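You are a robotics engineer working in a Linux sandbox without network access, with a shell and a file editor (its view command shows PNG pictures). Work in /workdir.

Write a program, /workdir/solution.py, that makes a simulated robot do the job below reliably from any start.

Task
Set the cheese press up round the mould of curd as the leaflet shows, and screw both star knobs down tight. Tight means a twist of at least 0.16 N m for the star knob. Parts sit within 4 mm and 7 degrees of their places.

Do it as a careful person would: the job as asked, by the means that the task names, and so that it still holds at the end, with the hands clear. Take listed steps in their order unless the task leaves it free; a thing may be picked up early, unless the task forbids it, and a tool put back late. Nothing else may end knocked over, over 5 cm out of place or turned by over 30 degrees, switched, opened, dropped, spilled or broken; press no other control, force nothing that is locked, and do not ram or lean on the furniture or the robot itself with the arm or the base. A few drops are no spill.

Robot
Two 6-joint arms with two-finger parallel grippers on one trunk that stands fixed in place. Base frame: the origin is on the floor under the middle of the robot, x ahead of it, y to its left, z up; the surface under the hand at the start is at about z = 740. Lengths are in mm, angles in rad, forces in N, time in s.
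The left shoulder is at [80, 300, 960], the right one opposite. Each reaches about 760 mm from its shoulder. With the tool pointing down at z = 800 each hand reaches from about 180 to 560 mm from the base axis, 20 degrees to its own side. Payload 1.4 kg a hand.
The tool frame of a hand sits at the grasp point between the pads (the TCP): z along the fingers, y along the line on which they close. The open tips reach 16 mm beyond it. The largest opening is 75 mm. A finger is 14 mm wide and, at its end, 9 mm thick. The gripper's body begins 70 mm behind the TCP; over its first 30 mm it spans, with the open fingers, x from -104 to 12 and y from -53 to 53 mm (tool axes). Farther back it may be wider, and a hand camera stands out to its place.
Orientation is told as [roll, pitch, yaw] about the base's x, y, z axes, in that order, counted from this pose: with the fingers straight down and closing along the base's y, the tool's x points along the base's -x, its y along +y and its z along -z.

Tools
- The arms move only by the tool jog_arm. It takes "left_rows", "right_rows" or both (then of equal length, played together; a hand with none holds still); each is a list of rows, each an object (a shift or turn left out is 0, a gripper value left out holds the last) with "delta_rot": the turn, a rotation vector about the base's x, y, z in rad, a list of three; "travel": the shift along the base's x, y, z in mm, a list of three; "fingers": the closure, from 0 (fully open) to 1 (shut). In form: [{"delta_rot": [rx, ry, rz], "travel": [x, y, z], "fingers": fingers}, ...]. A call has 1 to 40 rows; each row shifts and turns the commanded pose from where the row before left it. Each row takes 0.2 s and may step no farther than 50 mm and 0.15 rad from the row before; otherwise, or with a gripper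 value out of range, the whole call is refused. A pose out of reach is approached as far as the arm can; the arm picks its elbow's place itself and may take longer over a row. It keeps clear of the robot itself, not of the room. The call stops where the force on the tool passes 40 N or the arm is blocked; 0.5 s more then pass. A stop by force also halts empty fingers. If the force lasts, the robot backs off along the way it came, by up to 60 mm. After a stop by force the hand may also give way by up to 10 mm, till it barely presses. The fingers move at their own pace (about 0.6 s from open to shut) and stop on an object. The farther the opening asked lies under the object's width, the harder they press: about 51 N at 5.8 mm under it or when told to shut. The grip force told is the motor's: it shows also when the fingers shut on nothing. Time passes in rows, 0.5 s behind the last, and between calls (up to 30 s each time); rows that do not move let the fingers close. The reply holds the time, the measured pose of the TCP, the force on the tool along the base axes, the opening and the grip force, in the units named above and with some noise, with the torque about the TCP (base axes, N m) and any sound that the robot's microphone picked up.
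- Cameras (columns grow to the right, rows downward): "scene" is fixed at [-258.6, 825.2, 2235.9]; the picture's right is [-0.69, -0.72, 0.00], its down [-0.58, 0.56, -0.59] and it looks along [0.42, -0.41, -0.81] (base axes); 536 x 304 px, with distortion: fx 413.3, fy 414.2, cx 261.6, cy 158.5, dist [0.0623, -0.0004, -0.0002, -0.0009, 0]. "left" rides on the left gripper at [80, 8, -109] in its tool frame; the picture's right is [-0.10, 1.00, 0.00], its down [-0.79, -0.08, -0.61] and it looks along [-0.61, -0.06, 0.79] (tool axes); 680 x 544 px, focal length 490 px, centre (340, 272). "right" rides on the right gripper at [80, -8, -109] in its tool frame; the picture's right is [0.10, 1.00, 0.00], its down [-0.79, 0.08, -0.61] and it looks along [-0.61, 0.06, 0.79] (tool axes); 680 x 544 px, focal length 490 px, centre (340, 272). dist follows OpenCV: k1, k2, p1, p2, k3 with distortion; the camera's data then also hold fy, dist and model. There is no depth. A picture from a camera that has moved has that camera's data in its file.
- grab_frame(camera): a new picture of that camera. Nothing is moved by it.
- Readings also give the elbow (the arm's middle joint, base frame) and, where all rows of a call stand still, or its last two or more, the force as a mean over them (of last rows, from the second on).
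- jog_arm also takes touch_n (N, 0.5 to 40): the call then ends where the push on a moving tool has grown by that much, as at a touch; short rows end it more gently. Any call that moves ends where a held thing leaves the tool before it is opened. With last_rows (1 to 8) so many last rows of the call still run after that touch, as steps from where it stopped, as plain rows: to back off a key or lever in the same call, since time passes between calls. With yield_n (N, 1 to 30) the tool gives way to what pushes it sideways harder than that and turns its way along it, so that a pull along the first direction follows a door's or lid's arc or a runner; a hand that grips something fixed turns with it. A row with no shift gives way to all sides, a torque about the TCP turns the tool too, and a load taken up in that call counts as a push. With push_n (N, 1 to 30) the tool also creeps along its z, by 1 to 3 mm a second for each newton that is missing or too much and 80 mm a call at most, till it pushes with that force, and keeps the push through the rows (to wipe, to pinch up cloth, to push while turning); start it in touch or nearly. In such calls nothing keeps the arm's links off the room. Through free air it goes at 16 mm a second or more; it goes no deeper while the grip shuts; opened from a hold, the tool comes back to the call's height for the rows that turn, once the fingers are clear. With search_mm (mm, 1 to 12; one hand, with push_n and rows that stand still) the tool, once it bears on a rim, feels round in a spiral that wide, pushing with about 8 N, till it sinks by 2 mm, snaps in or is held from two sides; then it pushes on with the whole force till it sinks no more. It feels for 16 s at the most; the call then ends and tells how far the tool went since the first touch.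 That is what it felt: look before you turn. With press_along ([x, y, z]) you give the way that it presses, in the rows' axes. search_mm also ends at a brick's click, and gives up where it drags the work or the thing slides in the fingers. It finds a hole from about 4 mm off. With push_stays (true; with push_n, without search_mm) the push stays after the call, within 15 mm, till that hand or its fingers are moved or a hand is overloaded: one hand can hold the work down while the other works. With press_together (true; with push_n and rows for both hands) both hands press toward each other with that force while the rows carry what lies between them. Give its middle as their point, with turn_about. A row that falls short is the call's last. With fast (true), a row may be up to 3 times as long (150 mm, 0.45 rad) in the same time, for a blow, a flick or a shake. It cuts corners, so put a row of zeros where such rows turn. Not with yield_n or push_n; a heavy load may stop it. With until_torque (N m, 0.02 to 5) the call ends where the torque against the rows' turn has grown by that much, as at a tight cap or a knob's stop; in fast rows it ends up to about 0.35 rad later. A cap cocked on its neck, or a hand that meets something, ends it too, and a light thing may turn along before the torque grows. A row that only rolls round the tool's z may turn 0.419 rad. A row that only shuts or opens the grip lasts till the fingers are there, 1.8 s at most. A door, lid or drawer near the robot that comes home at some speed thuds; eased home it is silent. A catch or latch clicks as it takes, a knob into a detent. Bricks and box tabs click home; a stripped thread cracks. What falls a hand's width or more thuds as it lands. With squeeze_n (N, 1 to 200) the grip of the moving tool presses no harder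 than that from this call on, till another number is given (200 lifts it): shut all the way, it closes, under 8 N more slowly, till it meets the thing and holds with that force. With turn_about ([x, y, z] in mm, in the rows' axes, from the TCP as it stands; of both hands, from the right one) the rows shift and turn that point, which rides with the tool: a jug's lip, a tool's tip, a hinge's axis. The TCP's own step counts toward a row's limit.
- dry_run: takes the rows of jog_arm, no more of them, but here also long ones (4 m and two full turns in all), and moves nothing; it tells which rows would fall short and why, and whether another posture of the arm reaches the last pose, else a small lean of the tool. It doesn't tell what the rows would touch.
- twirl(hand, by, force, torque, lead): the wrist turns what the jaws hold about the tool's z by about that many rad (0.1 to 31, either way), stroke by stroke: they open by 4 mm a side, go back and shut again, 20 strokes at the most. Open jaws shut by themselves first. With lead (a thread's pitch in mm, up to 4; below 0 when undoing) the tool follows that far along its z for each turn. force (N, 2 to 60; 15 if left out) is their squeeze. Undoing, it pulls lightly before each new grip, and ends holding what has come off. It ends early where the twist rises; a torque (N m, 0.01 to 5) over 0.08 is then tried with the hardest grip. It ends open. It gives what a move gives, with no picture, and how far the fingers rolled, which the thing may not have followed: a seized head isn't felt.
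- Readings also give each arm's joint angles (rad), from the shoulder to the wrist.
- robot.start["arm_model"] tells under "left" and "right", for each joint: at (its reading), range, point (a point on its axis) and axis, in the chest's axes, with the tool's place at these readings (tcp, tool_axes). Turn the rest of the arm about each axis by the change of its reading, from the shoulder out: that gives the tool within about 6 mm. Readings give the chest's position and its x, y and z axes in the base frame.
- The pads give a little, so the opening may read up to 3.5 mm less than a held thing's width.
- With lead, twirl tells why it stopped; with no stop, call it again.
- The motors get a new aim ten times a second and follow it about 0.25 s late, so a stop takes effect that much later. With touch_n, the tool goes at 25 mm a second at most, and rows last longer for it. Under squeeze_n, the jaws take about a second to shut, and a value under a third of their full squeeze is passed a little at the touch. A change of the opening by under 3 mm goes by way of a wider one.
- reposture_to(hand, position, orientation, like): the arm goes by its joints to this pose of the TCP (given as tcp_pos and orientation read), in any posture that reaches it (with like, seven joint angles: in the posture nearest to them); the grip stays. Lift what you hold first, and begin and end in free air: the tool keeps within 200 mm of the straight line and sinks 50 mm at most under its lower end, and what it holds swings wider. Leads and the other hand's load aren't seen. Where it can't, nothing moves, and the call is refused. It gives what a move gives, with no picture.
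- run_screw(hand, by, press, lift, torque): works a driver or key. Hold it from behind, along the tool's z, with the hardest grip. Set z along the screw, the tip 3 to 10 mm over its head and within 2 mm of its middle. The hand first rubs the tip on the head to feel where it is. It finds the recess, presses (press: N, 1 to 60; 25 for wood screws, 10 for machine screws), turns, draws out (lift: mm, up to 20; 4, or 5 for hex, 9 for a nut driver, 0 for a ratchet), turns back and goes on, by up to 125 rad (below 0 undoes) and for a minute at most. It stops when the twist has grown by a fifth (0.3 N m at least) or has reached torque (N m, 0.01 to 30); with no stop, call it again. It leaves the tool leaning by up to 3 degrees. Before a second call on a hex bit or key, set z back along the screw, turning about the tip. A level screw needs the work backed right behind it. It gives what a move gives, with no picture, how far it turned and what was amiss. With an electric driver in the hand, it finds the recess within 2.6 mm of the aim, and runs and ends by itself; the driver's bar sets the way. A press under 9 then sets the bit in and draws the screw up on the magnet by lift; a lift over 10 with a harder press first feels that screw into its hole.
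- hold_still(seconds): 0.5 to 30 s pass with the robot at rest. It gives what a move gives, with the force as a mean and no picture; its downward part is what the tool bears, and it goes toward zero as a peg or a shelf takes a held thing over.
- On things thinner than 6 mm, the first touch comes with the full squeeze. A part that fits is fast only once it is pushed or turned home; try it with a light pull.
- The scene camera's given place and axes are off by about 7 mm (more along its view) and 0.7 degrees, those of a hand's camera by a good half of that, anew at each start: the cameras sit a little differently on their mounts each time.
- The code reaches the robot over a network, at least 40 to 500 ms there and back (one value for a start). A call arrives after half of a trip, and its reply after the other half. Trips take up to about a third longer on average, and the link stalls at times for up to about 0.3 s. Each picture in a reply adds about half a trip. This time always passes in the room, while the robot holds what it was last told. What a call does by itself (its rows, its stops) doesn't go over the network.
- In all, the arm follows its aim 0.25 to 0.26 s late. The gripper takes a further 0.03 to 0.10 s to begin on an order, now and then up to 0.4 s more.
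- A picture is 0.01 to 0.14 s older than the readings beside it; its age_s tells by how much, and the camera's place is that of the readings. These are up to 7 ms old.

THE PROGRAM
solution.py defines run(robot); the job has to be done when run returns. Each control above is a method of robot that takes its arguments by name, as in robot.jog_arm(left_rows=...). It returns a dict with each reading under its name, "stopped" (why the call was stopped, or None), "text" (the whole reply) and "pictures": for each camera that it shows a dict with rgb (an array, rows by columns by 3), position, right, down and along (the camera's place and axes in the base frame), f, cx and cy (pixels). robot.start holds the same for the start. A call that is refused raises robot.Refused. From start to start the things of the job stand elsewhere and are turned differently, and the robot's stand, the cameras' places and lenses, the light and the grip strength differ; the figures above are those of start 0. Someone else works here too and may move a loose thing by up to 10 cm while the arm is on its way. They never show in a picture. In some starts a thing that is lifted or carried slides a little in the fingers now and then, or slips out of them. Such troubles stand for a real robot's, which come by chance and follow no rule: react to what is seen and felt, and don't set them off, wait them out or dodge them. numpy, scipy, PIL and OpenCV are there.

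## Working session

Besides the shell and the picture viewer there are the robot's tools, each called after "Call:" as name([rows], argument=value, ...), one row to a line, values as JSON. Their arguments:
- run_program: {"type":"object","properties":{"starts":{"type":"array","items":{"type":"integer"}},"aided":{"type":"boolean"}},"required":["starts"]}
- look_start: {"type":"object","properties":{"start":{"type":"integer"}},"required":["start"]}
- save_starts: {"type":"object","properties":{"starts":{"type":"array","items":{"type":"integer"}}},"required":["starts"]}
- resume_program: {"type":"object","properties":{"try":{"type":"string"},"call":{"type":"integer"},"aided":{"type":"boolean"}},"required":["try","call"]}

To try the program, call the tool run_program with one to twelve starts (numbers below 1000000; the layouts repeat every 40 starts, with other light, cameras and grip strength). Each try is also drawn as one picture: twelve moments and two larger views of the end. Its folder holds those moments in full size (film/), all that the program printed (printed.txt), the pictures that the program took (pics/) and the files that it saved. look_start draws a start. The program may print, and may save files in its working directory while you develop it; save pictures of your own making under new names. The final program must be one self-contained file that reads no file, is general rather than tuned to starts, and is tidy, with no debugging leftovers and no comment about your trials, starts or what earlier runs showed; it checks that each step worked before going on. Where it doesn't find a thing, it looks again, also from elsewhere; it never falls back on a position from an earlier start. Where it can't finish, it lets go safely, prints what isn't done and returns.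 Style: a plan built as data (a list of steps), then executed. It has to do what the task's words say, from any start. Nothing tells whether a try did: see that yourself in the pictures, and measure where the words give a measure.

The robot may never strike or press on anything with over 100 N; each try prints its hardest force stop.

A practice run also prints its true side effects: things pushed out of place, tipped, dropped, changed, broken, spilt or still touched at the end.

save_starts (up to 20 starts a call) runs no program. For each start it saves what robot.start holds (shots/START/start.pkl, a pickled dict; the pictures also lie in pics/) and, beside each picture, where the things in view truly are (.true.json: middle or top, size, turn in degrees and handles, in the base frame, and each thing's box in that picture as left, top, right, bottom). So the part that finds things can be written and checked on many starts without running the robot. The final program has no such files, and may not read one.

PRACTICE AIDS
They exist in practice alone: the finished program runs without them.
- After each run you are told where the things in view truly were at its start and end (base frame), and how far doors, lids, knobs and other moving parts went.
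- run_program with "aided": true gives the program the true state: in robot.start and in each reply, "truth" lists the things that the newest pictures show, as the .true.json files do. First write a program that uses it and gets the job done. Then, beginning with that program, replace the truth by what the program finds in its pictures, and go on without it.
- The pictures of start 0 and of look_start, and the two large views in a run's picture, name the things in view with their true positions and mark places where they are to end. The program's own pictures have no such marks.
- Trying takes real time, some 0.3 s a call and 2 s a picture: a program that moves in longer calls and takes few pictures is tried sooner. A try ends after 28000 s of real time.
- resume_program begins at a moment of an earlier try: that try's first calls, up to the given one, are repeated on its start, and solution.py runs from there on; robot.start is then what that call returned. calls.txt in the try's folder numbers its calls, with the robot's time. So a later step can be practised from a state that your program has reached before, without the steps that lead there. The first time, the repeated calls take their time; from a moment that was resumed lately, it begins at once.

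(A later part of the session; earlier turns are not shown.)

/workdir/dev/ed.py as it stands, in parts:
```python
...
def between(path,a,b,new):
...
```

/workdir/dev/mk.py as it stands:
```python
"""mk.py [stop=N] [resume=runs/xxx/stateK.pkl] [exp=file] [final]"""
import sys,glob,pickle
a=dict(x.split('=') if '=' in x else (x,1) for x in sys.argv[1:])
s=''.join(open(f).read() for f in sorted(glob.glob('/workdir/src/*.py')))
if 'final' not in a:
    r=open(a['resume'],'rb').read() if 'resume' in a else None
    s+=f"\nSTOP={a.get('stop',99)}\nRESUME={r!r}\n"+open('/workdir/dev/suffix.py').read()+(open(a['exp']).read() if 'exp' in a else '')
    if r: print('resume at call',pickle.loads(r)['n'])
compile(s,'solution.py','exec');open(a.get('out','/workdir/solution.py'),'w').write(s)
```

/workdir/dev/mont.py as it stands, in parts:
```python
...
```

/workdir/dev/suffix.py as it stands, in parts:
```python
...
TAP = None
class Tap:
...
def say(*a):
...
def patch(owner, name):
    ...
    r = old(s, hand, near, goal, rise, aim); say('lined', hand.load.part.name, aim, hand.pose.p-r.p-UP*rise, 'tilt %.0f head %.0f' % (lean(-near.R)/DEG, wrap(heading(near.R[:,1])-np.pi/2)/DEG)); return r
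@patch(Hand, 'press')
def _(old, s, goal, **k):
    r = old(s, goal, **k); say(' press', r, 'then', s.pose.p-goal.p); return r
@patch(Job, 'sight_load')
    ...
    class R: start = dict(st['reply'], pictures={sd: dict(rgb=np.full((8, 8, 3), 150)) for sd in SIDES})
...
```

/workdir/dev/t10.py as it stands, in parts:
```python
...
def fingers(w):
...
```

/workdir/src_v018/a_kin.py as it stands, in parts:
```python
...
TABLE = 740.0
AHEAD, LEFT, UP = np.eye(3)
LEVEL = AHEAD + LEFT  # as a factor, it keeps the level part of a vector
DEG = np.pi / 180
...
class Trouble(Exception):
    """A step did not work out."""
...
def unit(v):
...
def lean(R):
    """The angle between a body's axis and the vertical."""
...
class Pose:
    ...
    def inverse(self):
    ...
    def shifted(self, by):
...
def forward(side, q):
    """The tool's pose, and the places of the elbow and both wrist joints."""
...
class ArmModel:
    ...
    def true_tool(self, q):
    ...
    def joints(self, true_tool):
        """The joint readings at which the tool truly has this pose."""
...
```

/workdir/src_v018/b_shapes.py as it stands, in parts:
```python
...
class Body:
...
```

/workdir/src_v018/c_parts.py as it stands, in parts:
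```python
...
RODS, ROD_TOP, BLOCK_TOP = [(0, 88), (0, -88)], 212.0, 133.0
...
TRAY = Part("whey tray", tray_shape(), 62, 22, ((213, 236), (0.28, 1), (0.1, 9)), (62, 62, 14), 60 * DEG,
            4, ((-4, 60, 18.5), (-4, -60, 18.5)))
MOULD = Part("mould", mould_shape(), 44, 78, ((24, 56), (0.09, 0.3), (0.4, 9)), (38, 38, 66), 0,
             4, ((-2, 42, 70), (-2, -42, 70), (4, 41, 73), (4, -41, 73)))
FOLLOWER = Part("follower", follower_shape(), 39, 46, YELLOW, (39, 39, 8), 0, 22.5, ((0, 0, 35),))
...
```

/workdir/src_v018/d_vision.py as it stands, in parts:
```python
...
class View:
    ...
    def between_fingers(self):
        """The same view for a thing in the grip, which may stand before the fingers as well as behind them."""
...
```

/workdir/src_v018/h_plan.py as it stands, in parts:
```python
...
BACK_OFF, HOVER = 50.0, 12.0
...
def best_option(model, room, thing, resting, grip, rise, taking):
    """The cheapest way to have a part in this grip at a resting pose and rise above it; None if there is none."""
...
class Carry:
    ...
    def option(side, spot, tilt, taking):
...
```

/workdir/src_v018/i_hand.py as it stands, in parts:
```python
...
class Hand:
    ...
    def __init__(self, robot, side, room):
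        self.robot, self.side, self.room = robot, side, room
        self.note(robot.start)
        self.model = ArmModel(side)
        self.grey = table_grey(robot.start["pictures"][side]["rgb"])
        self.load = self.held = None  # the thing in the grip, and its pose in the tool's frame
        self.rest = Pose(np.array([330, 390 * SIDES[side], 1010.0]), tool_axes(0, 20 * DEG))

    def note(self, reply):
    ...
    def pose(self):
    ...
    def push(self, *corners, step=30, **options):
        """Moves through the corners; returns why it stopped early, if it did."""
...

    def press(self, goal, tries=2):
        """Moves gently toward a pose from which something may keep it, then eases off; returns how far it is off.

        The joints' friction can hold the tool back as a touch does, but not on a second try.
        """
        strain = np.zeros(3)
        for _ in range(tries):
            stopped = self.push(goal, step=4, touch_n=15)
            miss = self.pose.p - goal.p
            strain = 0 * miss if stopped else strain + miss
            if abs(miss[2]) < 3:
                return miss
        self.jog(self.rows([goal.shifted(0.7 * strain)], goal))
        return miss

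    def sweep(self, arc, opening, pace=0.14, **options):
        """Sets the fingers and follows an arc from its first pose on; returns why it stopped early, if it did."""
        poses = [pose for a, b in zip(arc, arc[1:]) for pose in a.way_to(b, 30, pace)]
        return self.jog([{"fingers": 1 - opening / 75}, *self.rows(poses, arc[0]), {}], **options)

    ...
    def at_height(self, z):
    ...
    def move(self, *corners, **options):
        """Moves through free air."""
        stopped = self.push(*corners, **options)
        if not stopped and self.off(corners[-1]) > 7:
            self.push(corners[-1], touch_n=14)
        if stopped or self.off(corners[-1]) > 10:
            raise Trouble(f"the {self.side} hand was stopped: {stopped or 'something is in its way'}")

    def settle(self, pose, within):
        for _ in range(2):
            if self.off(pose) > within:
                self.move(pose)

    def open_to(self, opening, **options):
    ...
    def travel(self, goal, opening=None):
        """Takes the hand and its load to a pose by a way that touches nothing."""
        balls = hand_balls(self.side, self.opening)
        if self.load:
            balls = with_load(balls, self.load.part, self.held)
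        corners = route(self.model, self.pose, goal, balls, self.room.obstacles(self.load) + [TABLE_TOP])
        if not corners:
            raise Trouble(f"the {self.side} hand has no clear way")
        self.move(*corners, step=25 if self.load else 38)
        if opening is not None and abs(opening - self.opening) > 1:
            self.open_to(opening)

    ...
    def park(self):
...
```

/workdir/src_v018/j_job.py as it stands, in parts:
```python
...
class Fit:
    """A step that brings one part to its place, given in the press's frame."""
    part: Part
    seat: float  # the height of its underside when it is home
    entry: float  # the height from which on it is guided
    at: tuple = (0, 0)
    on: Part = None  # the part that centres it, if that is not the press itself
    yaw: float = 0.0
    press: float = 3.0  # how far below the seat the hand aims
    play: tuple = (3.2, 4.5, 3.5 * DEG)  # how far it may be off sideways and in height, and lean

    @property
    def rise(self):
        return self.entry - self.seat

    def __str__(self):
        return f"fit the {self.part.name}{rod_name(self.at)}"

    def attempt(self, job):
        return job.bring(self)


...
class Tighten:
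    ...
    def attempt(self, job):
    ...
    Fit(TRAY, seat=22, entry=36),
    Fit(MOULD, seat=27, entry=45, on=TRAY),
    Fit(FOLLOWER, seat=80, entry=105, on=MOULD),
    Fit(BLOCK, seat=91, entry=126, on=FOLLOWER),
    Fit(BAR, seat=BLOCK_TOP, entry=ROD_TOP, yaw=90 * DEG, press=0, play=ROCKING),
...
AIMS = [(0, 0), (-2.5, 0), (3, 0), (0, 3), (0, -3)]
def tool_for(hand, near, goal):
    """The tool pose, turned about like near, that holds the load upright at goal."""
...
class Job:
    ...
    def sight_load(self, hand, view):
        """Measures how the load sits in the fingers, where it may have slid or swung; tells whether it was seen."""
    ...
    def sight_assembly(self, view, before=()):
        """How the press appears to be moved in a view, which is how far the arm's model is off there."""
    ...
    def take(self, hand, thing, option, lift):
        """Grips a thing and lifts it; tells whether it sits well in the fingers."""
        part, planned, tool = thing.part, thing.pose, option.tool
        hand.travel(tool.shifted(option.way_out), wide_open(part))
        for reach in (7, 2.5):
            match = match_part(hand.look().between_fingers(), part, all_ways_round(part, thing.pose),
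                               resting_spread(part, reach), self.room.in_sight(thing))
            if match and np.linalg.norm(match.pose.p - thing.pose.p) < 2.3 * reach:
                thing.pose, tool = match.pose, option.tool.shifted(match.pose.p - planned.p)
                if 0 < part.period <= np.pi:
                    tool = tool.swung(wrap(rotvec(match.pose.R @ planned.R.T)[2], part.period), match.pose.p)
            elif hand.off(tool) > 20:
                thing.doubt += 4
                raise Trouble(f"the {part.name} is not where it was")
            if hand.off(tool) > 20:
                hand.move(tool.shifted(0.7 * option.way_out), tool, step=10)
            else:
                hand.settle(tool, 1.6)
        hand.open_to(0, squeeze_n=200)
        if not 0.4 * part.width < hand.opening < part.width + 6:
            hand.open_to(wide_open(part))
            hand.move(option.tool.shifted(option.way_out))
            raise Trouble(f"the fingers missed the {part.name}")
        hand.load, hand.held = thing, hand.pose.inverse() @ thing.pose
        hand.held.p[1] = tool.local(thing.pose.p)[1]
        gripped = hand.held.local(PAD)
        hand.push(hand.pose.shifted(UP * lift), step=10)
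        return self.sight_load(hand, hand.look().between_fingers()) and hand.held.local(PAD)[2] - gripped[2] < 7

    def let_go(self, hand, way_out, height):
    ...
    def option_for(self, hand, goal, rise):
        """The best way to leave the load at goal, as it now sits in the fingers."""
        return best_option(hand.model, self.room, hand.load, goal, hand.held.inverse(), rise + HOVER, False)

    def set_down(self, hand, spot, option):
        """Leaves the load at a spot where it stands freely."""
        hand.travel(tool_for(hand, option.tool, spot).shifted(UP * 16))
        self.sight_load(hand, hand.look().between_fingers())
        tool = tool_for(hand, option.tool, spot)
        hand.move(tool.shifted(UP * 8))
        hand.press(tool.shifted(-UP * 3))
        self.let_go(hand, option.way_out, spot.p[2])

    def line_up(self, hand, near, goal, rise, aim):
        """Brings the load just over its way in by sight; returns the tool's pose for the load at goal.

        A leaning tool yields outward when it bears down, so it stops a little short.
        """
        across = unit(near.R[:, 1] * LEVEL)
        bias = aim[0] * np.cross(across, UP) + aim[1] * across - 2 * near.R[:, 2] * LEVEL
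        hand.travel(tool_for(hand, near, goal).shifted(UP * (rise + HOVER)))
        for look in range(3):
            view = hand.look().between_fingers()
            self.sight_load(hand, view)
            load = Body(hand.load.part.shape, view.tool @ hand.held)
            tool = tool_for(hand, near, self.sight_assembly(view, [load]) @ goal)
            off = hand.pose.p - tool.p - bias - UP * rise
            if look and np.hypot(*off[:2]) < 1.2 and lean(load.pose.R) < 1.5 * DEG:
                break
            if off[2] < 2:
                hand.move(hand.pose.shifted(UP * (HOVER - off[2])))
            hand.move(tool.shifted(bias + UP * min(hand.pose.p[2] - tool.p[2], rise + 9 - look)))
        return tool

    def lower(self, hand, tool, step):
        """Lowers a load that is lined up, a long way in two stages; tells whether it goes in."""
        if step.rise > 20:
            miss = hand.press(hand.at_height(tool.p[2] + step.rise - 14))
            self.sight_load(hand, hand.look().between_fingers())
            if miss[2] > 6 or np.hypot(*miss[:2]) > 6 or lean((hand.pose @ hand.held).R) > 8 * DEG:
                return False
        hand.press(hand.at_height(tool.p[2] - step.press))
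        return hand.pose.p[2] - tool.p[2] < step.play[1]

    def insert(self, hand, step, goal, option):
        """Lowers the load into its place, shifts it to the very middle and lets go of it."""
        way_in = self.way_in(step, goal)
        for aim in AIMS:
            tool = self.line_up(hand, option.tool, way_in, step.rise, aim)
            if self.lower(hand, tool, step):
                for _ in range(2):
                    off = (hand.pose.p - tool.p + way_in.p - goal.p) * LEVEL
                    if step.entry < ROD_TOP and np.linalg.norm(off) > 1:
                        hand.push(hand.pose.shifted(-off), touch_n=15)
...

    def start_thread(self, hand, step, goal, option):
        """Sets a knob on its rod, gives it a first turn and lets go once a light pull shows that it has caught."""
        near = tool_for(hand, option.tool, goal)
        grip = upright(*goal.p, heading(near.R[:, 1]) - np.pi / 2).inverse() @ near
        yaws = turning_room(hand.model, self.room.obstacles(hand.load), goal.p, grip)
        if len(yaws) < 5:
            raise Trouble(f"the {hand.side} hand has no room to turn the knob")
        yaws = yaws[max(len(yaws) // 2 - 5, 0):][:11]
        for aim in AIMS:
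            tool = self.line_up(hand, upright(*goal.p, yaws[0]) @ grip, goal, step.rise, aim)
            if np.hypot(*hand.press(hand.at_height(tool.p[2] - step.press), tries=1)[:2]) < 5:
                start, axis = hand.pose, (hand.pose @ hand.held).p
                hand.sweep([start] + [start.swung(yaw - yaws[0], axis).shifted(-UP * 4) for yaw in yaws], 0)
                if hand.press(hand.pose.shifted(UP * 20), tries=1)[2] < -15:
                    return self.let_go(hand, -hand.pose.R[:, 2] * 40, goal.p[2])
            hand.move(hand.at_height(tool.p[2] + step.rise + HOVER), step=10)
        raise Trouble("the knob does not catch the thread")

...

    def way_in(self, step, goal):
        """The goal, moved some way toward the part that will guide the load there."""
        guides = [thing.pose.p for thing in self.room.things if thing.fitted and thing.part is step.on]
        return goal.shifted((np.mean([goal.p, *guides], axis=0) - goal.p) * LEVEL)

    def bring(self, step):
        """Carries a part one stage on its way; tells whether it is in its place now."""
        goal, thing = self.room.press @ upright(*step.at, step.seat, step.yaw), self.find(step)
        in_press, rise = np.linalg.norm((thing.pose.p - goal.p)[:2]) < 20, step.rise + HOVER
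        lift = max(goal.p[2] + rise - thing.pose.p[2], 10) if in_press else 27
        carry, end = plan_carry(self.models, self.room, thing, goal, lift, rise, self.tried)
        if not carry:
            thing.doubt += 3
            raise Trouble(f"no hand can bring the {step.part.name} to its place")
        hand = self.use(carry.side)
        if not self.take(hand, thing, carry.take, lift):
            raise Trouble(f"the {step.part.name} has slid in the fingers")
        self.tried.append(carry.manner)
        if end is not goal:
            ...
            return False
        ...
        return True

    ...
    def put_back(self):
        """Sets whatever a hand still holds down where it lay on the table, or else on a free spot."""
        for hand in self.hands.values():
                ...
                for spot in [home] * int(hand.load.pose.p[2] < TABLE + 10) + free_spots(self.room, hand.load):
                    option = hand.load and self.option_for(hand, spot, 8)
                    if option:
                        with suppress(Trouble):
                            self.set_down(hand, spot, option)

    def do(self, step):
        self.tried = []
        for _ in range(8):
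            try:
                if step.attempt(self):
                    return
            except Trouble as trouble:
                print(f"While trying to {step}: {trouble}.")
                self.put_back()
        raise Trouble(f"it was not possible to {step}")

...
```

Call:
run_program(starts=[58,77])

```text
start 58: the program ran to its end; ended at 134 s after 123 calls; force stops 0; side effects: none; picture: runs/019_start58/film.png
truly, at the start (base frame, mm): whey tray middle [544.0, 152.0, 751.0], turned -172.0 degrees; curd mould middle [736.0, 124.0, 779.0], turned -52.0 degrees; press follower middle [527.0, 313.0, 763.0], turned 141.0 degrees; pusher block middle [766.0, 245.0, 761.0], turned -125.0 degrees; pressure bar middle [426.0, -39.0, 749.0], turned -94.0 degrees; press spring middle [429.0, -181.0, 756.0], turned 64.0 degrees; brass collar middle [447.0, -255.0, 748.0], turned -141.0 degrees; press spring middle [493.0, -342.0, 756.0], turned 81.0 degrees; brass collar middle [573.0, -371.0, 748.0], turned 9.0 degrees; star knob middle [586.0, -213.0, 754.0], turned 116.0 degrees; star knob middle [513.0, -269.0, 754.0], turned -3.0 degrees; linen tray middle [388.0, 602.0, 758.0], turned -90.0 degrees; press leaflet middle [743.0, -188.0, 873.0], turned -93.0 degrees; cream spout middle [427.0, -620.0, 757.0], turned 100.0 degrees; skim milk spout middle [263.0, -675.0, 757.0], turned 82.0 degrees
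truly, at the end (base frame, mm): whey tray middle [544.0, 152.0, 751.0], turned -172.0 degrees; curd mould middle [736.0, 124.0, 779.0], turned -52.0 degrees; press follower middle [527.0, 313.0, 763.0], turned 141.0 degrees; pusher block middle [766.0, 245.0, 761.0], turned -125.0 degrees; pressure bar middle [426.0, -39.0, 749.0], turned -94.0 degrees; press spring middle [429.0, -181.0, 756.0], turned 64.0 degrees; brass collar middle [447.0, -255.0, 748.0], turned -141.0 degrees; press spring middle [493.0, -342.0, 756.0], turned 81.0 degrees; brass collar middle [573.0, -371.0, 748.0], turned 9.0 degrees; star knob middle [586.0, -213.0, 754.0], turned 116.0 degrees; star knob middle [513.0, -269.0, 754.0], turned -3.0 degrees; linen tray middle [388.0, 602.0, 758.0], turned -90.0 degrees; cream spout middle [427.0, -620.0, 757.0], turned 100.0 degrees; press leaflet middle [743.0, -188.0, 873.0], turned -93.0 degrees

start 77: the program ran to its end; ended at 134 s after 123 calls; force stops 0; side effects: none; picture: runs/019_start77/film.png
truly, at the start (base frame, mm): whey tray middle [516.0, 106.0, 751.0], turned 22.0 degrees; curd mould middle [672.0, 65.0, 779.0], turned 69.0 degrees; press follower middle [493.0, 244.0, 763.0], turned 89.0 degrees; pusher block middle [361.0, 230.0, 761.0], turned 22.0 degrees; pressure bar middle [384.0, -104.0, 749.0], turned -90.0 degrees; press spring middle [424.0, -281.0, 756.0], turned 88.0 degrees; brass collar middle [346.0, -369.0, 748.0], turned 176.0 degrees; press spring middle [470.0, -247.0, 756.0], turned -176.0 degrees; brass collar middle [426.0, -365.0, 748.0], turned 165.0 degrees; star knob middle [512.0, -339.0, 754.0], turned -108.0 degrees; star knob middle [427.0, -455.0, 754.0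], turned -155.0 degrees; linen tray middle [338.0, 552.0, 758.0], turned -90.0 degrees; press leaflet middle [693.0, -258.0, 873.0], turned -88.0 degrees; cream spout middle [377.0, -670.0, 757.0], turned 100.0 degrees
truly, at the end (base frame, mm): whey tray middle [516.0, 106.0, 751.0], turned 22.0 degrees; curd mould middle [672.0, 65.0, 779.0], turned 69.0 degrees; press follower middle [493.0, 244.0, 763.0], turned 89.0 degrees; pusher block middle [361.0, 230.0, 761.0], turned 22.0 degrees; pressure bar middle [384.0, -104.0, 749.0], turned -90.0 degrees; press spring middle [424.0, -281.0, 756.0], turned 88.0 degrees; brass collar middle [346.0, -369.0, 748.0], turned 176.0 degrees; press spring middle [470.0, -247.0, 756.0], turned -176.0 degrees; brass collar middle [426.0, -365.0, 748.0], turned 165.0 degrees; star knob middle [512.0, -339.0, 754.0], turned -108.0 degrees; star knob middle [427.0, -455.0, 754.0], turned -155.0 degrees; linen tray middle [338.0, 552.0, 758.0], turned -90.0 degrees; press leaflet middle [693.0, -258.0, 873.0], turned -88.0 degrees
```

```bash
cd /workdir; cat > dev/b5.py <<'E'
import pickle,numpy as np,cv2,sys
W,H=250,200
img=np.full((H*6,W*6,3),255,np.uint8)
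for i,d in enumerate(['019_start58','019_start77']):
    O=pickle.load(open(f'/workdir/runs/{d}/hyst.pkl','rb'))
    for k in range(3):
        E=[e for e in O if e[0][0]==k]
        for s,c in (('left',(200,0,0)),('right',(0,0,200))):
            C=np.degrees([e[1][s][0] for e in E]);Q=np.degrees([e[1][s][1] for e in E])
            for j in range(6):
                x=C[:,j]-C[0,j];y=C[:,j]-Q[:,j];o=np.array([W*j+W/2,H*(i*3+k)+H/2])
                P=(o+np.c_[x*60,-y*70]).astype(int)
                for v in (-1,-.5,0,.5,1): cv2.line(img,(int(o[0]-110),int(o[1]-v*70)),(int(o[0]+110),int(o[1]-v*70)),(220,220,220) if v else (150,150,150))
                cv2.polylines(img,[P[:-5]],False,c)
                for p in P[-5:]: cv2.circle(img,tuple(p.tolist()),3,c)
cv2.imwrite('dev/m1.png',img)
E
python dev/b5.py
```

```text
(no output)
```

View /workdir/dev/m1.png

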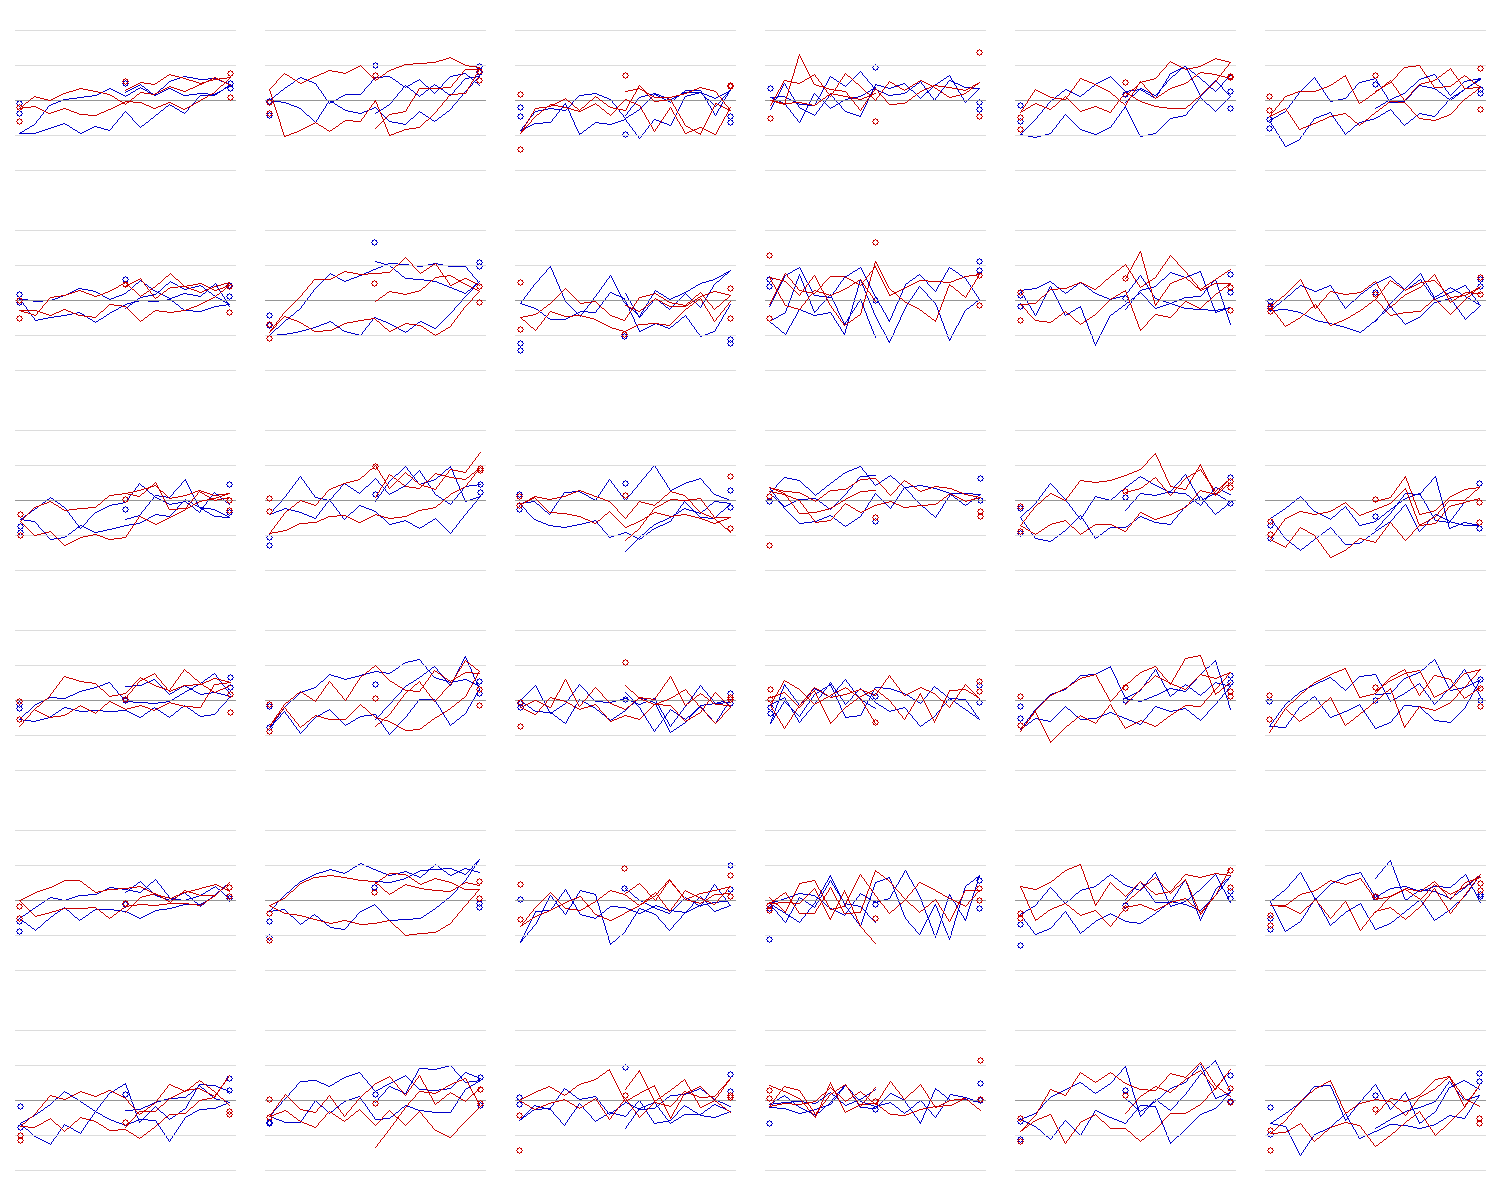

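```bash
cd /workdir; cat > dev/b6.py <<'E'
from fin import *
np.set_printoptions(precision=2,formatter={'float':lambda x:f'{x:6.2f}'})
O=pickle.load(open(f'/workdir/runs/019_start58/hyst.pkl','rb'))
for e in [e for e in O if e[0][0]==1]:
    c,q,ja,F=e[1]['left'];ja=np.array(ja)[[0,1,3,4,5,6]]
    print(e[0][1] if e[0][1]=='go' else f'{e[0][1]:5.2f}','lag',(c-q)/DEG,'lag by joints',(c-ja)/DEG,'tcp lag',forward('left',c)[0].p-forward('left',q)[0].p,F)
E
cd dev; python b6.py
```

```text
go lag [ -0.12   0.55   0.10  -0.54  -0.13  -0.31] lag by joints [ -0.15   0.51   0.09  -0.51  -0.05  -0.33] tcp lag [  0.40   0.90  -3.70] [-2.0, -0.3, 0.8]
 0.25 lag [  0.04   0.49  -0.25   0.01   0.14  -0.05] lag by joints [  0.10   0.48  -0.29   0.05   0.20  -0.08] tcp lag [  0.68   0.08  -2.49] [-0.2, -0.2, 0.9]
 0.50 lag [  0.07   0.31   0.02  -0.35   0.19   0.16] lag by joints [  0.06   0.32  -0.04  -0.32   0.16   0.17] tcp lag [  0.54  -0.23  -1.67] [-1.0, 0.7, 0.3]
 0.75 lag [  0.26   0.29  -0.14   0.07   0.40   0.37] lag by joints [  0.20   0.29  -0.19   0.06   0.41   0.42] tcp lag [  0.07  -1.43  -1.74] [-4.0, 1.2, 1.0]
 1.00 lag [  0.15   0.27   0.09  -0.18   0.31   0.04] lag by joints [  0.16   0.19   0.06  -0.19   0.26  -0.01] tcp lag [ -0.42  -0.42  -2.30] [-0.4, 0.8, 0.6]
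 1.25 lag [  0.21   0.17  -0.11   0.37   0.41   0.17] lag by joints [  0.18   0.16  -0.09   0.36   0.34   0.12] tcp lag [ -0.84  -0.70  -1.74] [1.4, -1.1, 1.1]
 1.50 lag [  0.06   0.10   0.22  -0.18  -0.17   0.04] lag by joints [  0.03   0.12   0.10  -0.00  -0.16   0.08] tcp lag [ -0.88  -0.97  -1.68] [-0.6, 0.5, 0.3]
 1.75 lag [ -0.06   0.26   0.43  -0.31  -0.10  -0.07] lag by joints [ -0.12   0.26   0.35  -0.25  -0.08  -0.07] tcp lag [ -1.95   0.37  -4.00] [-0.2, 0.5, 0.5]
 1.50 lag [ -0.10   0.05   0.29  -0.49  -0.15  -0.28] lag by joints [ -0.14   0.01   0.27  -0.52  -0.21  -0.32] tcp lag [ -0.18   0.63  -0.88] [-1.2, 0.4, 0.3]
 1.25 lag [ -0.17  -0.20   0.23  -0.14  -0.13   0.02] lag by joints [ -0.22  -0.13   0.14   0.08  -0.18   0.01] tcp lag [ -0.54   1.10   0.56] [0.0, -0.7, -0.8]
 1.00 lag [ -0.16  -0.41   0.11  -0.22  -0.13  -0.04] lag by joints [ -0.24  -0.38   0.06  -0.30  -0.26  -0.01] tcp lag [  0.78   0.98   3.30] [0.0, -0.7, -0.5]
 0.75 lag [  0.00  -0.30   0.01  -0.18  -0.05  -0.23] lag by joints [  0.03  -0.34   0.04  -0.05  -0.10  -0.26] tcp lag [  0.97  -0.03   2.96] [1.1, -0.1, -2.8]
 0.50 lag [ -0.02  -0.46   0.13  -0.50  -0.12  -0.35] lag by joints [ -0.05  -0.48   0.08  -0.38  -0.13  -0.34] tcp lag [  1.54   0.07   4.43] [-0.5, -1.2, -1.3]
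 0.25 lag [ -0.01  -0.33  -0.23   0.29   0.11  -0.10] lag by joints [ -0.01  -0.33  -0.29   0.28   0.14  -0.19] tcp lag [  0.88   0.48   3.41] [1.6, -1.0, -1.0]
 0.00 lag [ -0.06  -0.25  -0.04  -0.23  -0.07  -0.29] lag by joints [ -0.03  -0.29  -0.02  -0.22   0.06  -0.21] tcp lag [  1.30   0.50   3.00] [-0.1, -0.3, -1.1]
-0.25 lag [ -0.19  -0.50   0.35  -0.61  -0.22  -0.47] lag by joints [ -0.17  -0.54   0.24  -0.54  -0.19  -0.46] tcp lag [  0.69   1.33   3.70] [0.3, 0.3, -0.2]
-0.50 lag [ -0.33  -0.45   0.06  -0.11  -0.65  -0.40] lag by joints [ -0.36  -0.50   0.11  -0.06  -0.61  -0.43] tcp lag [  0.65   1.26   3.72] [0.6, -0.6, -1.1]
-0.75 lag [ -0.17  -0.30  -0.24   0.20  -0.09  -0.33] lag by joints [ -0.21  -0.35  -0.14   0.19  -0.12  -0.28] tcp lag [  1.09   1.51   3.54] [0.4, -1.0, -0.6]
-1.00 lag [ -0.22  -0.40  -0.02  -0.06  -0.23  -0.29] lag by joints [ -0.23  -0.37   0.07  -0.19  -0.25  -0.30] tcp lag [  0.80   1.46   3.68] [0.6, -0.3, -1.6]
-1.25 lag [ -0.26  -0.45   0.47  -0.58   0.19  -0.17] lag by joints [ -0.20  -0.45   0.45  -0.52   0.19  -0.20] tcp lag [ -0.22   2.93   2.32] [1.0, 0.2, -3.7]
-1.50 lag [ -0.29  -0.49   0.24  -0.15  -0.23  -0.13] lag by joints [ -0.33  -0.47   0.20  -0.09  -0.24  -0.11] tcp lag [ -0.26   1.99   2.98] [1.5, -0.8, -0.3]
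-1.75 lag [  0.03  -0.50  -0.05   0.01   0.13  -0.15] lag by joints [ -0.01  -0.55  -0.05  -0.02   0.03  -0.19] tcp lag [  0.76   0.27   4.55] [3.1, -0.6, -0.5]
-1.50 lag [ -0.03  -0.31  -0.12   0.31   0.16   0.02] lag by joints [ -0.04  -0.30  -0.09   0.31   0.05  -0.05] tcp lag [  0.04   0.69   2.48] [0.4, 1.0, 0.2]
-1.25 lag [ -0.00  -0.12  -0.27   0.46   0.26   0.21] lag by joints [  0.03  -0.11  -0.24   0.34   0.19   0.20] tcp lag [  0.18   0.63   1.42] [1.2, -0.2, 0.6]
-1.00 lag [  0.07   0.15  -0.28   0.11   0.10   0.12] lag by joints [  0.05   0.14  -0.33   0.09   0.04   0.05] tcp lag [  1.00  -0.44   0.28] [-1.7, 0.9, 0.0]
-0.75 lag [  0.16   0.37  -0.16   0.36   0.25   0.21] lag by joints [  0.13   0.39  -0.08   0.24   0.23   0.24] tcp lag [ -0.71  -0.89  -3.16] [-0.5, 0.1, 0.5]
-0.50 lag [  0.12   0.26  -0.18   0.22   0.10  -0.12] lag by joints [  0.04   0.24  -0.12   0.22   0.08  -0.14] tcp lag [ -0.05  -0.64  -1.68] [-2.8, 1.6, 0.1]
-0.25 lag [  0.00   0.35   0.11  -0.31   0.01   0.08] lag by joints [  0.00   0.26   0.24  -0.31  -0.02   0.11] tcp lag [ -0.11  -0.07  -2.80] [-1.8, 0.7, -0.3]
 0.00 lag [  0.10   0.44   0.02   0.05   0.07   0.24] lag by joints [  0.14   0.40   0.09  -0.11   0.06   0.30] tcp lag [ -0.90  -0.80  -4.00] [0.6, 0.0, 0.2]
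 0.25 lag [  0.27   0.52  -0.44   0.46   0.36   0.34] lag by joints [  0.33   0.59  -0.46   0.45   0.31   0.32] tcp lag [  0.28  -1.62  -2.79] [0.0, -1.2, 0.7]
 0.50 lag [  0.12   0.51  -0.34   0.32   0.02   0.13] lag by joints [  0.18   0.50  -0.32   0.31   0.05   0.17] tcp lag [  0.14  -1.13  -2.97] [0.0, 0.5, 1.2]
 0.75 lag [  0.03   0.47  -0.40   0.03  -0.04   0.29] lag by joints [  0.03   0.46  -0.48   0.18   0.01   0.31] tcp lag [  1.47  -0.63  -1.44] [-2.0, 0.0, 0.1]
 1.00 lag [  0.09   0.52  -0.23   0.06   0.03   0.01] lag by joints [  0.05   0.54  -0.23   0.10  -0.03  -0.01] tcp lag [  0.28  -0.72  -3.00] [-0.7, 0.2, 1.5]
 1.25 lag [  0.05   0.48  -0.52   0.46   0.04   0.11] lag by joints [  0.01   0.44  -0.55   0.48  -0.01   0.12] tcp lag [  0.76  -0.40  -1.94] [-0.2, -0.9, 0.2]
 1.50 lag [  0.24   0.47  -0.44   0.35   0.29   0.20] lag by joints [  0.26   0.41  -0.41   0.40   0.24   0.20] tcp lag [  0.62  -1.37  -2.08] [-0.2, 0.9, -0.1]
 1.75 lag [ -0.09   0.23  -0.06  -0.09  -0.35  -0.07] lag by joints [ -0.12   0.26  -0.05  -0.02  -0.31   0.05] tcp lag [  0.25  -0.23  -1.30] [-1.2, 0.2, 0.4]
-1.75 lag [ -0.03  -0.37  -0.72   0.55   0.06  -0.12] lag by joints [ -0.12  -0.32  -0.68   0.56  -0.08  -0.19] tcp lag [  2.56   0.57   6.35] [-0.2, -1.0, -1.7]
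 1.75 lag [  0.05   0.53  -0.63   0.19   0.11   0.30] lag by joints [ -0.00   0.54  -0.56   0.04   0.04   0.22] tcp lag [  2.15  -0.43  -1.00] [0.6, 0.5, 1.6]
-1.75 lag [  0.08  -0.23  -0.62   0.43  -0.09  -0.02] lag by joints [  0.11  -0.21  -0.57   0.38   0.03   0.04] tcp lag [  2.26  -0.93   4.85] [-0.6, -0.9, -1.9]
 0.00 lag [  0.29   0.82  -0.52  -0.01   0.02   0.11] lag by joints [  0.25   0.80  -0.59   0.12   0.06   0.07] tcp lag [  1.80  -2.60  -3.40] [-1.3, 0.4, 0.1]
 1.75 lag [  0.20   0.48  -0.56   0.30   0.36   0.19] lag by joints [  0.23   0.49  -0.56   0.26   0.32   0.10] tcp lag [  1.45  -0.93  -1.30] [-0.5, 0.7, 0.6]
```

```bash
cd /workdir; python - <<'E'
from dev.ed import sub, between
between('src/i_hand.py','    def press(self','    def sweep(','''    def creep(self, goal, step=4, patience=14):
        """Moves gently up or down the vertical through goal, from which something may keep it; returns the miss.

        The joints' friction lets the tool drift, so each step is aimed afresh. Once the tool has been held back by
        patience in all, it eases off.
        """
        strain, way = np.zeros(6), UP * np.sign(self.pose.p[2] - goal.p[2])
        while (self.pose.p - goal.p) @ way > 1.5:
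            aim = goal.shifted(way * max((self.pose.p - goal.p) @ way - step, 0))
            if self.push(aim, step=4, touch_n=15):
                break
            strain, miss = strain + self.model.joints(aim) - self.joints, self.pose.p - goal.p
            if self.off(self.model.true_tool(self.joints + strain)) > patience:
                self.push(self.model.true_tool(self.joints - 0.7 * strain))
                return miss
        return self.pose.p - goal.p

''')
sub('src/i_hand.py',
('''        if not stopped and self.off(corners[-1]) > 7:
            self.push(corners[-1], touch_n=14)
        if stopped or self.off(corners[-1]) > 10:''','''        for _ in range(2):
            if not stopped and self.off(corners[-1]) > 7:
                self.push(corners[-1], touch_n=14)
        if stopped or self.off(corners[-1]) > 12:'''),
('''        self.load = self.held = None  # the thing in the grip, and its pose in the tool's frame
''','''        self.load = self.held = None  # the thing in the grip, and its pose in the tool's frame
        self.grip = None  # the tool's pose on that thing, as it was planned
'''),
('if opening is not None and abs(opening - self.opening) > 1:','if opening and not self.load and abs(opening - self.opening) > 1:'))
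sub('src/j_job.py',
('''    on: Part = None  # the part that centres it, if that is not the press itself
''',''),
('''    press: float = 3.0  # how far below the seat the hand aims
''','''    press: float = 0.5  # how far below the seat the hand aims
'''),
(', on=TRAY',''),(', on=MOULD',''),(', on=FOLLOWER',''),
('''        hand.load, hand.held = thing, hand.pose.inverse() @ thing.pose
''','''        hand.load, hand.held, hand.grip = thing, hand.pose.inverse() @ thing.pose, planned.inverse() @ option.tool
'''),
('''        """The best way to leave the load at goal, as it now sits in the fingers."""
        return best_option(hand.model, self.room, hand.load, goal, hand.held.inverse(), rise + HOVER, False)
''','''        """The best way to leave the load at goal: as it now sits in the fingers, or else as it was to be gripped."""
        options = (best_option(hand.model, self.room, hand.load, goal, grip, rise + HOVER, False)
                   for grip in (hand.held.inverse(), hand.grip))
        return next(filter(None, options), None)
'''),
('''        tool = tool_for(hand, option.tool, spot)
        hand.move(tool.shifted(UP * 8))
        hand.press(tool.shifted(-UP * 3))
''','''        hand.creep(tool_for(hand, option.tool, spot), step=7, patience=26)
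'''))
between('src/j_job.py','    def line_up(','    def start_thread(','''    def line_up(self, hand, near, goal, rise, aim):
        """Brings the load by sight down to just over its way in; returns the tool's pose for the load at goal."""
        across = unit(near.R[:, 1] * LEVEL)
        goal = goal.shifted(aim[0] * np.cross(across, UP) + aim[1] * across)
        hand.travel(tool_for(hand, near, goal).shifted(UP * (rise + HOVER)))
        for look in range(4):
            view = hand.look().between_fingers()
            self.sight_load(hand, view)
            load = Body(hand.load.part.shape, view.tool @ hand.held)
            tool = tool_for(hand, near, self.sight_assembly(view, [load]) @ goal)
            entry = tool.shifted(UP * rise)
            off = hand.pose.p - entry.p
            if look and np.hypot(*off[:2]) < min(0.8 + off[2] / 4, 2.5) and lean(load.pose.R) < 1.5 * DEG:
                break
            if off[2] < 5 or np.hypot(*off[:2]) > 6:
                hand.move(hand.pose.shifted(UP * max(HOVER - off[2], 0)), entry.shifted(UP * HOVER))
            hand.creep(entry.shifted(UP * min(hand.pose.p[2] - entry.p[2] - 2, 6)), patience=30)
        return tool

    def lower(self, hand, tool, step):
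        """Lowers a load that is lined up, a long way in two stages; tells whether it goes in."""
        if step.rise > 20:
            miss = hand.creep(tool.shifted(UP * (step.rise - 14)))
            self.sight_load(hand, hand.look().between_fingers())
            if miss[2] > 6 or np.hypot(*miss[:2]) > 6 or lean((hand.pose @ hand.held).R) > 8 * DEG:
                return False
        home = tool.shifted(-UP * step.press)
        miss = hand.creep(home) if step.entry < ROD_TOP else hand.creep(hand.at_height(home.p[2]), step=70)
        return miss[2] - step.press < step.play[1]

    def insert(self, hand, step, goal, option):
        """Lowers the load into its place and lets go of it."""
        for aim in AIMS:
            tool = self.line_up(hand, option.tool, goal, step.rise, aim)
            if self.lower(hand, tool, step):
                return self.let_go(hand, option.way_out, goal.p[2])
            hand.move(hand.at_height(tool.p[2] + step.rise + HOVER), step=10)
        raise Trouble(f"the {step.part.name} does not go in")

''')
between('src/j_job.py','    def way_in(','    def bring(','')
sub('src/j_job.py',
("np.hypot(*hand.press(hand.at_height(tool.p[2] - step.press), tries=1)[:2]) < 5","np.hypot(*hand.creep(tool.shifted(-UP * step.press), patience=9)[:2]) < 5"),
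("hand.press(hand.pose.shifted(UP * 20), tries=1)[2] < -15","hand.creep(hand.pose.shifted(UP * 20), step=20, patience=12)[2] < -15"),
('''                    option = hand.load and self.option_for(hand, spot, 8)
''','''                    option = hand.load and self.option_for(hand, spot, 4)
'''),
('''        for _ in range(8):
            try:
                if step.attempt(self):
                    return
            except Trouble as trouble:
                print(f"While trying to {step}: {trouble}.")
                self.put_back()
''','''        for _ in range(8):
            try:
                if self.put_back() and step.attempt(self):
                    return
            except Trouble as trouble:
                print(f"While trying to {step}: {trouble}.")
'''),
('''        """Sets whatever a hand still holds down where it lay on the table, or else on a free spot."""''',
 '''        """Sets whatever a hand still holds down where it lay, or on a free spot; tells whether both are empty."""'''),
('''                            self.set_down(hand, spot, option)

''','''                            self.set_down(hand, spot, option)
        return not any(hand.load for hand in self.hands.values())

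'''),
('''            with suppress(Trouble):
                hand.park()
''','''            with suppress(Trouble):
                if hand.load:
                    hand.creep(hand.at_height(TABLE), step=20, patience=26)
                    self.let_go(hand, UP * BACK_OFF, (hand.pose @ hand.held).p[2])
                hand.park()
'''))
sub('dev/suffix.py',("""@patch(Hand, 'press')
def _(old, s, goal, **k):
    r = old(s, goal, **k); say(' press', r, 'then', s.pose.p-goal.p); return r""","""@patch(Hand, 'creep')
def _(old, s, goal, **k):
    n = TAP.n; r = old(s, goal, **k); say(' creep', TAP.n-n, 'steps', r, 'then', s.pose.p-goal.p); return r"""))
E
python dev/mk.py stop=4
```

```text
(no output)
```

Call:
run_program(starts=[58,77,41,52])

```text
start 58: the program ran to its end; ended at 401 s after 257 calls; force stops 0; side effects: none; picture: runs/020_start58/film.png
truly, at the start (base frame, mm): whey tray middle [544.0, 152.0, 751.0], turned -172.0 degrees; curd mould middle [736.0, 124.0, 779.0], turned -52.0 degrees; press follower middle [527.0, 313.0, 763.0], turned 141.0 degrees; pusher block middle [766.0, 245.0, 761.0], turned -125.0 degrees; pressure bar middle [426.0, -39.0, 749.0], turned -94.0 degrees; press spring middle [429.0, -181.0, 756.0], turned 64.0 degrees; brass collar middle [447.0, -255.0, 748.0], turned -141.0 degrees; press spring middle [493.0, -342.0, 756.0], turned 81.0 degrees; brass collar middle [573.0, -371.0, 748.0], turned 9.0 degrees; star knob middle [586.0, -213.0, 754.0], turned 116.0 degrees; star knob middle [513.0, -269.0, 754.0], turned -3.0 degrees; linen tray middle [388.0, 602.0, 758.0], turned -90.0 degrees; press leaflet middle [743.0, -188.0, 873.0], turned -93.0 degrees; cream spout middle [427.0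, -620.0, 757.0], turned 100.0 degrees; skim milk spout middle [263.0, -675.0, 757.0], turned 82.0 degrees
truly, at the end (base frame, mm): whey tray middle [554.0, -55.0, 773.0], turned 153.0 degrees; curd mould middle [554.0, -56.0, 806.0], turned -28.0 degrees; press follower middle [555.0, -56.0, 842.0], turned 102.0 degrees; pusher block middle [556.0, -57.0, 852.0], turned -155.0 degrees; pressure bar middle [426.0, -39.0, 749.0], turned -94.0 degrees; press spring middle [429.0, -181.0, 756.0], turned 64.0 degrees; brass collar middle [447.0, -255.0, 748.0], turned -141.0 degrees; press spring middle [493.0, -342.0, 756.0], turned 81.0 degrees; brass collar middle [573.0, -371.0, 748.0], turned 9.0 degrees; star knob middle [586.0, -213.0, 754.0], turned 116.0 degrees; star knob middle [513.0, -269.0, 754.0], turned -3.0 degrees; press leaflet middle [743.0, -188.0, 873.0], turned -93.0 degrees; cream spout middle [427.0, -620.0, 757.0], turned 100.0 degrees; skim milk spout middle [263.0, -675.0, 757.0], turned 82.0 degrees; tap plug middle [493.0, -755.0, 799.0], turned 90.0 degrees
While trying to fit the whey tray: the left hand was stopped: something is in its way.
calls 257 cpu 94 troubles 1

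start 77: the program ran to its end; ended at 301 s after 177 calls; force stops 0; side effects: none; picture: runs/020_start77/film.png
truly, at the start (base frame, mm): whey tray middle [516.0, 106.0, 751.0], turned 22.0 degrees; curd mould middle [672.0, 65.0, 779.0], turned 69.0 degrees; press follower middle [493.0, 244.0, 763.0], turned 89.0 degrees; pusher block middle [361.0, 230.0, 761.0], turned 22.0 degrees; pressure bar middle [384.0, -104.0, 749.0], turned -90.0 degrees; press spring middle [424.0, -281.0, 756.0], turned 88.0 degrees; brass collar middle [346.0, -369.0, 748.0], turned 176.0 degrees; press spring middle [470.0, -247.0, 756.0], turned -176.0 degrees; brass collar middle [426.0, -365.0, 748.0], turned 165.0 degrees; star knob middle [512.0, -339.0, 754.0], turned -108.0 degrees; star knob middle [427.0, -455.0, 754.0], turned -155.0 degrees; linen tray middle [338.0, 552.0, 758.0], turned -90.0 degrees; press leaflet middle [693.0, -258.0, 873.0], turned -88.0 degrees; cream spout middle [377.0, -670.0, 757.0], turned 100.0 degrees
truly, at the end (base frame, mm): whey tray middle [504.0, -105.0, 773.0], turned 5.0 degrees; curd mould middle [505.0, -105.0, 806.0], turned 57.0 degrees; press follower middle [505.0, -105.0, 842.0], turned 77.0 degrees; pusher block middle [506.0, -105.0, 852.0], turned -18.0 degrees; pressure bar middle [384.0, -104.0, 749.0], turned -90.0 degrees; press spring middle [424.0, -281.0, 756.0], turned 88.0 degrees; brass collar middle [346.0, -369.0, 748.0], turned 176.0 degrees; star knob middle [427.0, -455.0, 754.0], turned -155.0 degrees; press leaflet middle [693.0, -258.0, 873.0], turned -88.0 degrees; linen tray middle [338.0, 552.0, 758.0], turned -90.0 degrees
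calls 177 cpu 77 troubles 0

start 41: the program ran to its end; ended at 297 s after 172 calls; force stops 0; side effects: none; picture: runs/020_start41/film.png
truly, at the start (base frame, mm): whey tray middle [437.0, 212.0, 751.0], turned 91.0 degrees; curd mould middle [693.0, 212.0, 779.0], turned 65.0 degrees; press follower middle [587.0, 346.0, 763.0], turned -163.0 degrees; pusher block middle [557.0, 207.0, 761.0], turned 163.0 degrees; pressure bar middle [419.0, 25.0, 749.0], turned -117.0 degrees; press spring middle [544.0, -148.0, 756.0], turned -167.0 degrees; brass collar middle [579.0, -367.0, 748.0], turned 131.0 degrees; press spring middle [464.0, -171.0, 756.0], turned 18.0 degrees; brass collar middle [400.0, -157.0, 748.0], turned -145.0 degrees; star knob middle [555.0, -302.0, 754.0], turned 12.0 degrees; star knob middle [457.0, -267.0, 754.0], turned 137.0 degrees; cream spout middle [427.0, -570.0, 757.0], turned 100.0 degrees; linen tray middle [388.0, 652.0, 758.0], turned -90.0 degrees; press leaflet middle [733.0, -126.0, 873.0], turned -93.0 degrees; skim milk spout middle [263.0, -625.0, 757.0], turned 82.0 degrees; tap plug middle [493.0, -705.0, 799.0], turned 90.0 degrees
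truly, at the end (base frame, mm): whey tray middle [553.0, -6.0, 773.0], turned 44.0 degrees; curd mould middle [554.0, -7.0, 806.0], turned 86.0 degrees; press follower middle [555.0, -6.0, 842.0], turned 166.0 degrees; pusher block middle [555.0, -6.0, 852.0], turned 143.0 degrees; pressure bar middle [419.0, 25.0, 749.0], turned -117.0 degrees; press spring middle [544.0, -148.0, 756.0], turned -167.0 degrees; brass collar middle [579.0, -367.0, 748.0], turned 131.0 degrees; press spring middle [464.0, -171.0, 756.0], turned 18.0 degrees; brass collar middle [400.0, -157.0, 748.0], turned -145.0 degrees; star knob middle [555.0, -302.0, 754.0], turned 12.0 degrees; star knob middle [457.0, -267.0, 754.0], turned 137.0 degrees; press leaflet middle [733.0, -126.0, 873.0], turned -93.0 degrees; cream spout middle [427.0, -570.0, 757.0], turned 100.0 degrees; skim milk spout middle [263.0, -625.0, 757.0], turned 82.0 degrees; tap plug middle [493.0, -705.0, 799.0], turned 90.0 degrees; tap block middle [493.0, -705.0, 754.0], turned 90.0 degrees
While trying to fit the whey tray: the whey tray is not where it was.
calls 172 cpu 86 troubles 1

start 52: the program ran to its end; ended at 324 s after 171 calls; force stops 0; side effects: none; picture: runs/020_start52/film.png
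truly, at the start (base frame, mm): whey tray middle [468.0, 289.0, 751.0], turned 175.0 degrees; curd mould middle [693.0, 243.0, 779.0], turned -54.0 degrees; press follower middle [638.0, 383.0, 763.0], turned -91.0 degrees; pusher block middle [454.0, 440.0, 761.0], turned 32.0 degrees; pressure bar middle [397.0, 26.0, 749.0], turned -97.0 degrees; press spring middle [459.0, -255.0, 756.0], turned -138.0 degrees; brass collar middle [505.0, -164.0, 748.0], turned -26.0 degrees; press spring middle [409.0, -198.0, 756.0], turned 54.0 degrees; brass collar middle [465.0, 43.0, 748.0], turned 46.0 degrees; star knob middle [564.0, -116.0, 754.0], turned -84.0 degrees; star knob middle [528.0, -258.0, 754.0], turned -120.0 degrees; cream spout middle [427.0, -520.0, 757.0], turned 100.0 degrees; skim milk spout middle [263.0, -575.0, 757.0], turned 82.0 degrees; tap plug middle [493.0, -655.0, 799.0], turned 90.0 degrees; tap block middle [493.0, -655.0, 754.0], turned 90.0 degrees; press leaflet middle [744.0, -105.0, 873.0], turned -90.0 degrees
truly, at the end (base frame, mm): whey tray middle [554.0, 45.0, 773.0], turned -134.0 degrees; curd mould middle [554.0, 44.0, 806.0], turned -28.0 degrees; press follower middle [553.0, 44.0, 842.0], turned -121.0 degrees; pusher block middle [554.0, 43.0, 852.0], turned -49.0 degrees; pressure bar middle [397.0, 26.0, 749.0], turned -97.0 degrees; press spring middle [459.0, -255.0, 756.0], turned -138.0 degrees; brass collar middle [505.0, -164.0, 748.0], turned -26.0 degrees; press spring middle [409.0, -198.0, 756.0], turned 54.0 degrees; brass collar middle [465.0, 43.0, 748.0], turned 46.0 degrees; star knob middle [564.0, -116.0, 754.0], turned -84.0 degrees; star knob middle [528.0, -258.0, 754.0], turned -120.0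 degrees; press leaflet middle [744.0, -105.0, 873.0], turned -90.0 degrees; cream spout middle [427.0, -520.0, 757.0], turned 100.0 degrees; skim milk spout middle [263.0, -575.0, 757.0], turned 82.0 degrees; tap block middle [493.0, -655.0, 754.0], turned 90.0 degrees
calls 171 cpu 85 troubles 0
```

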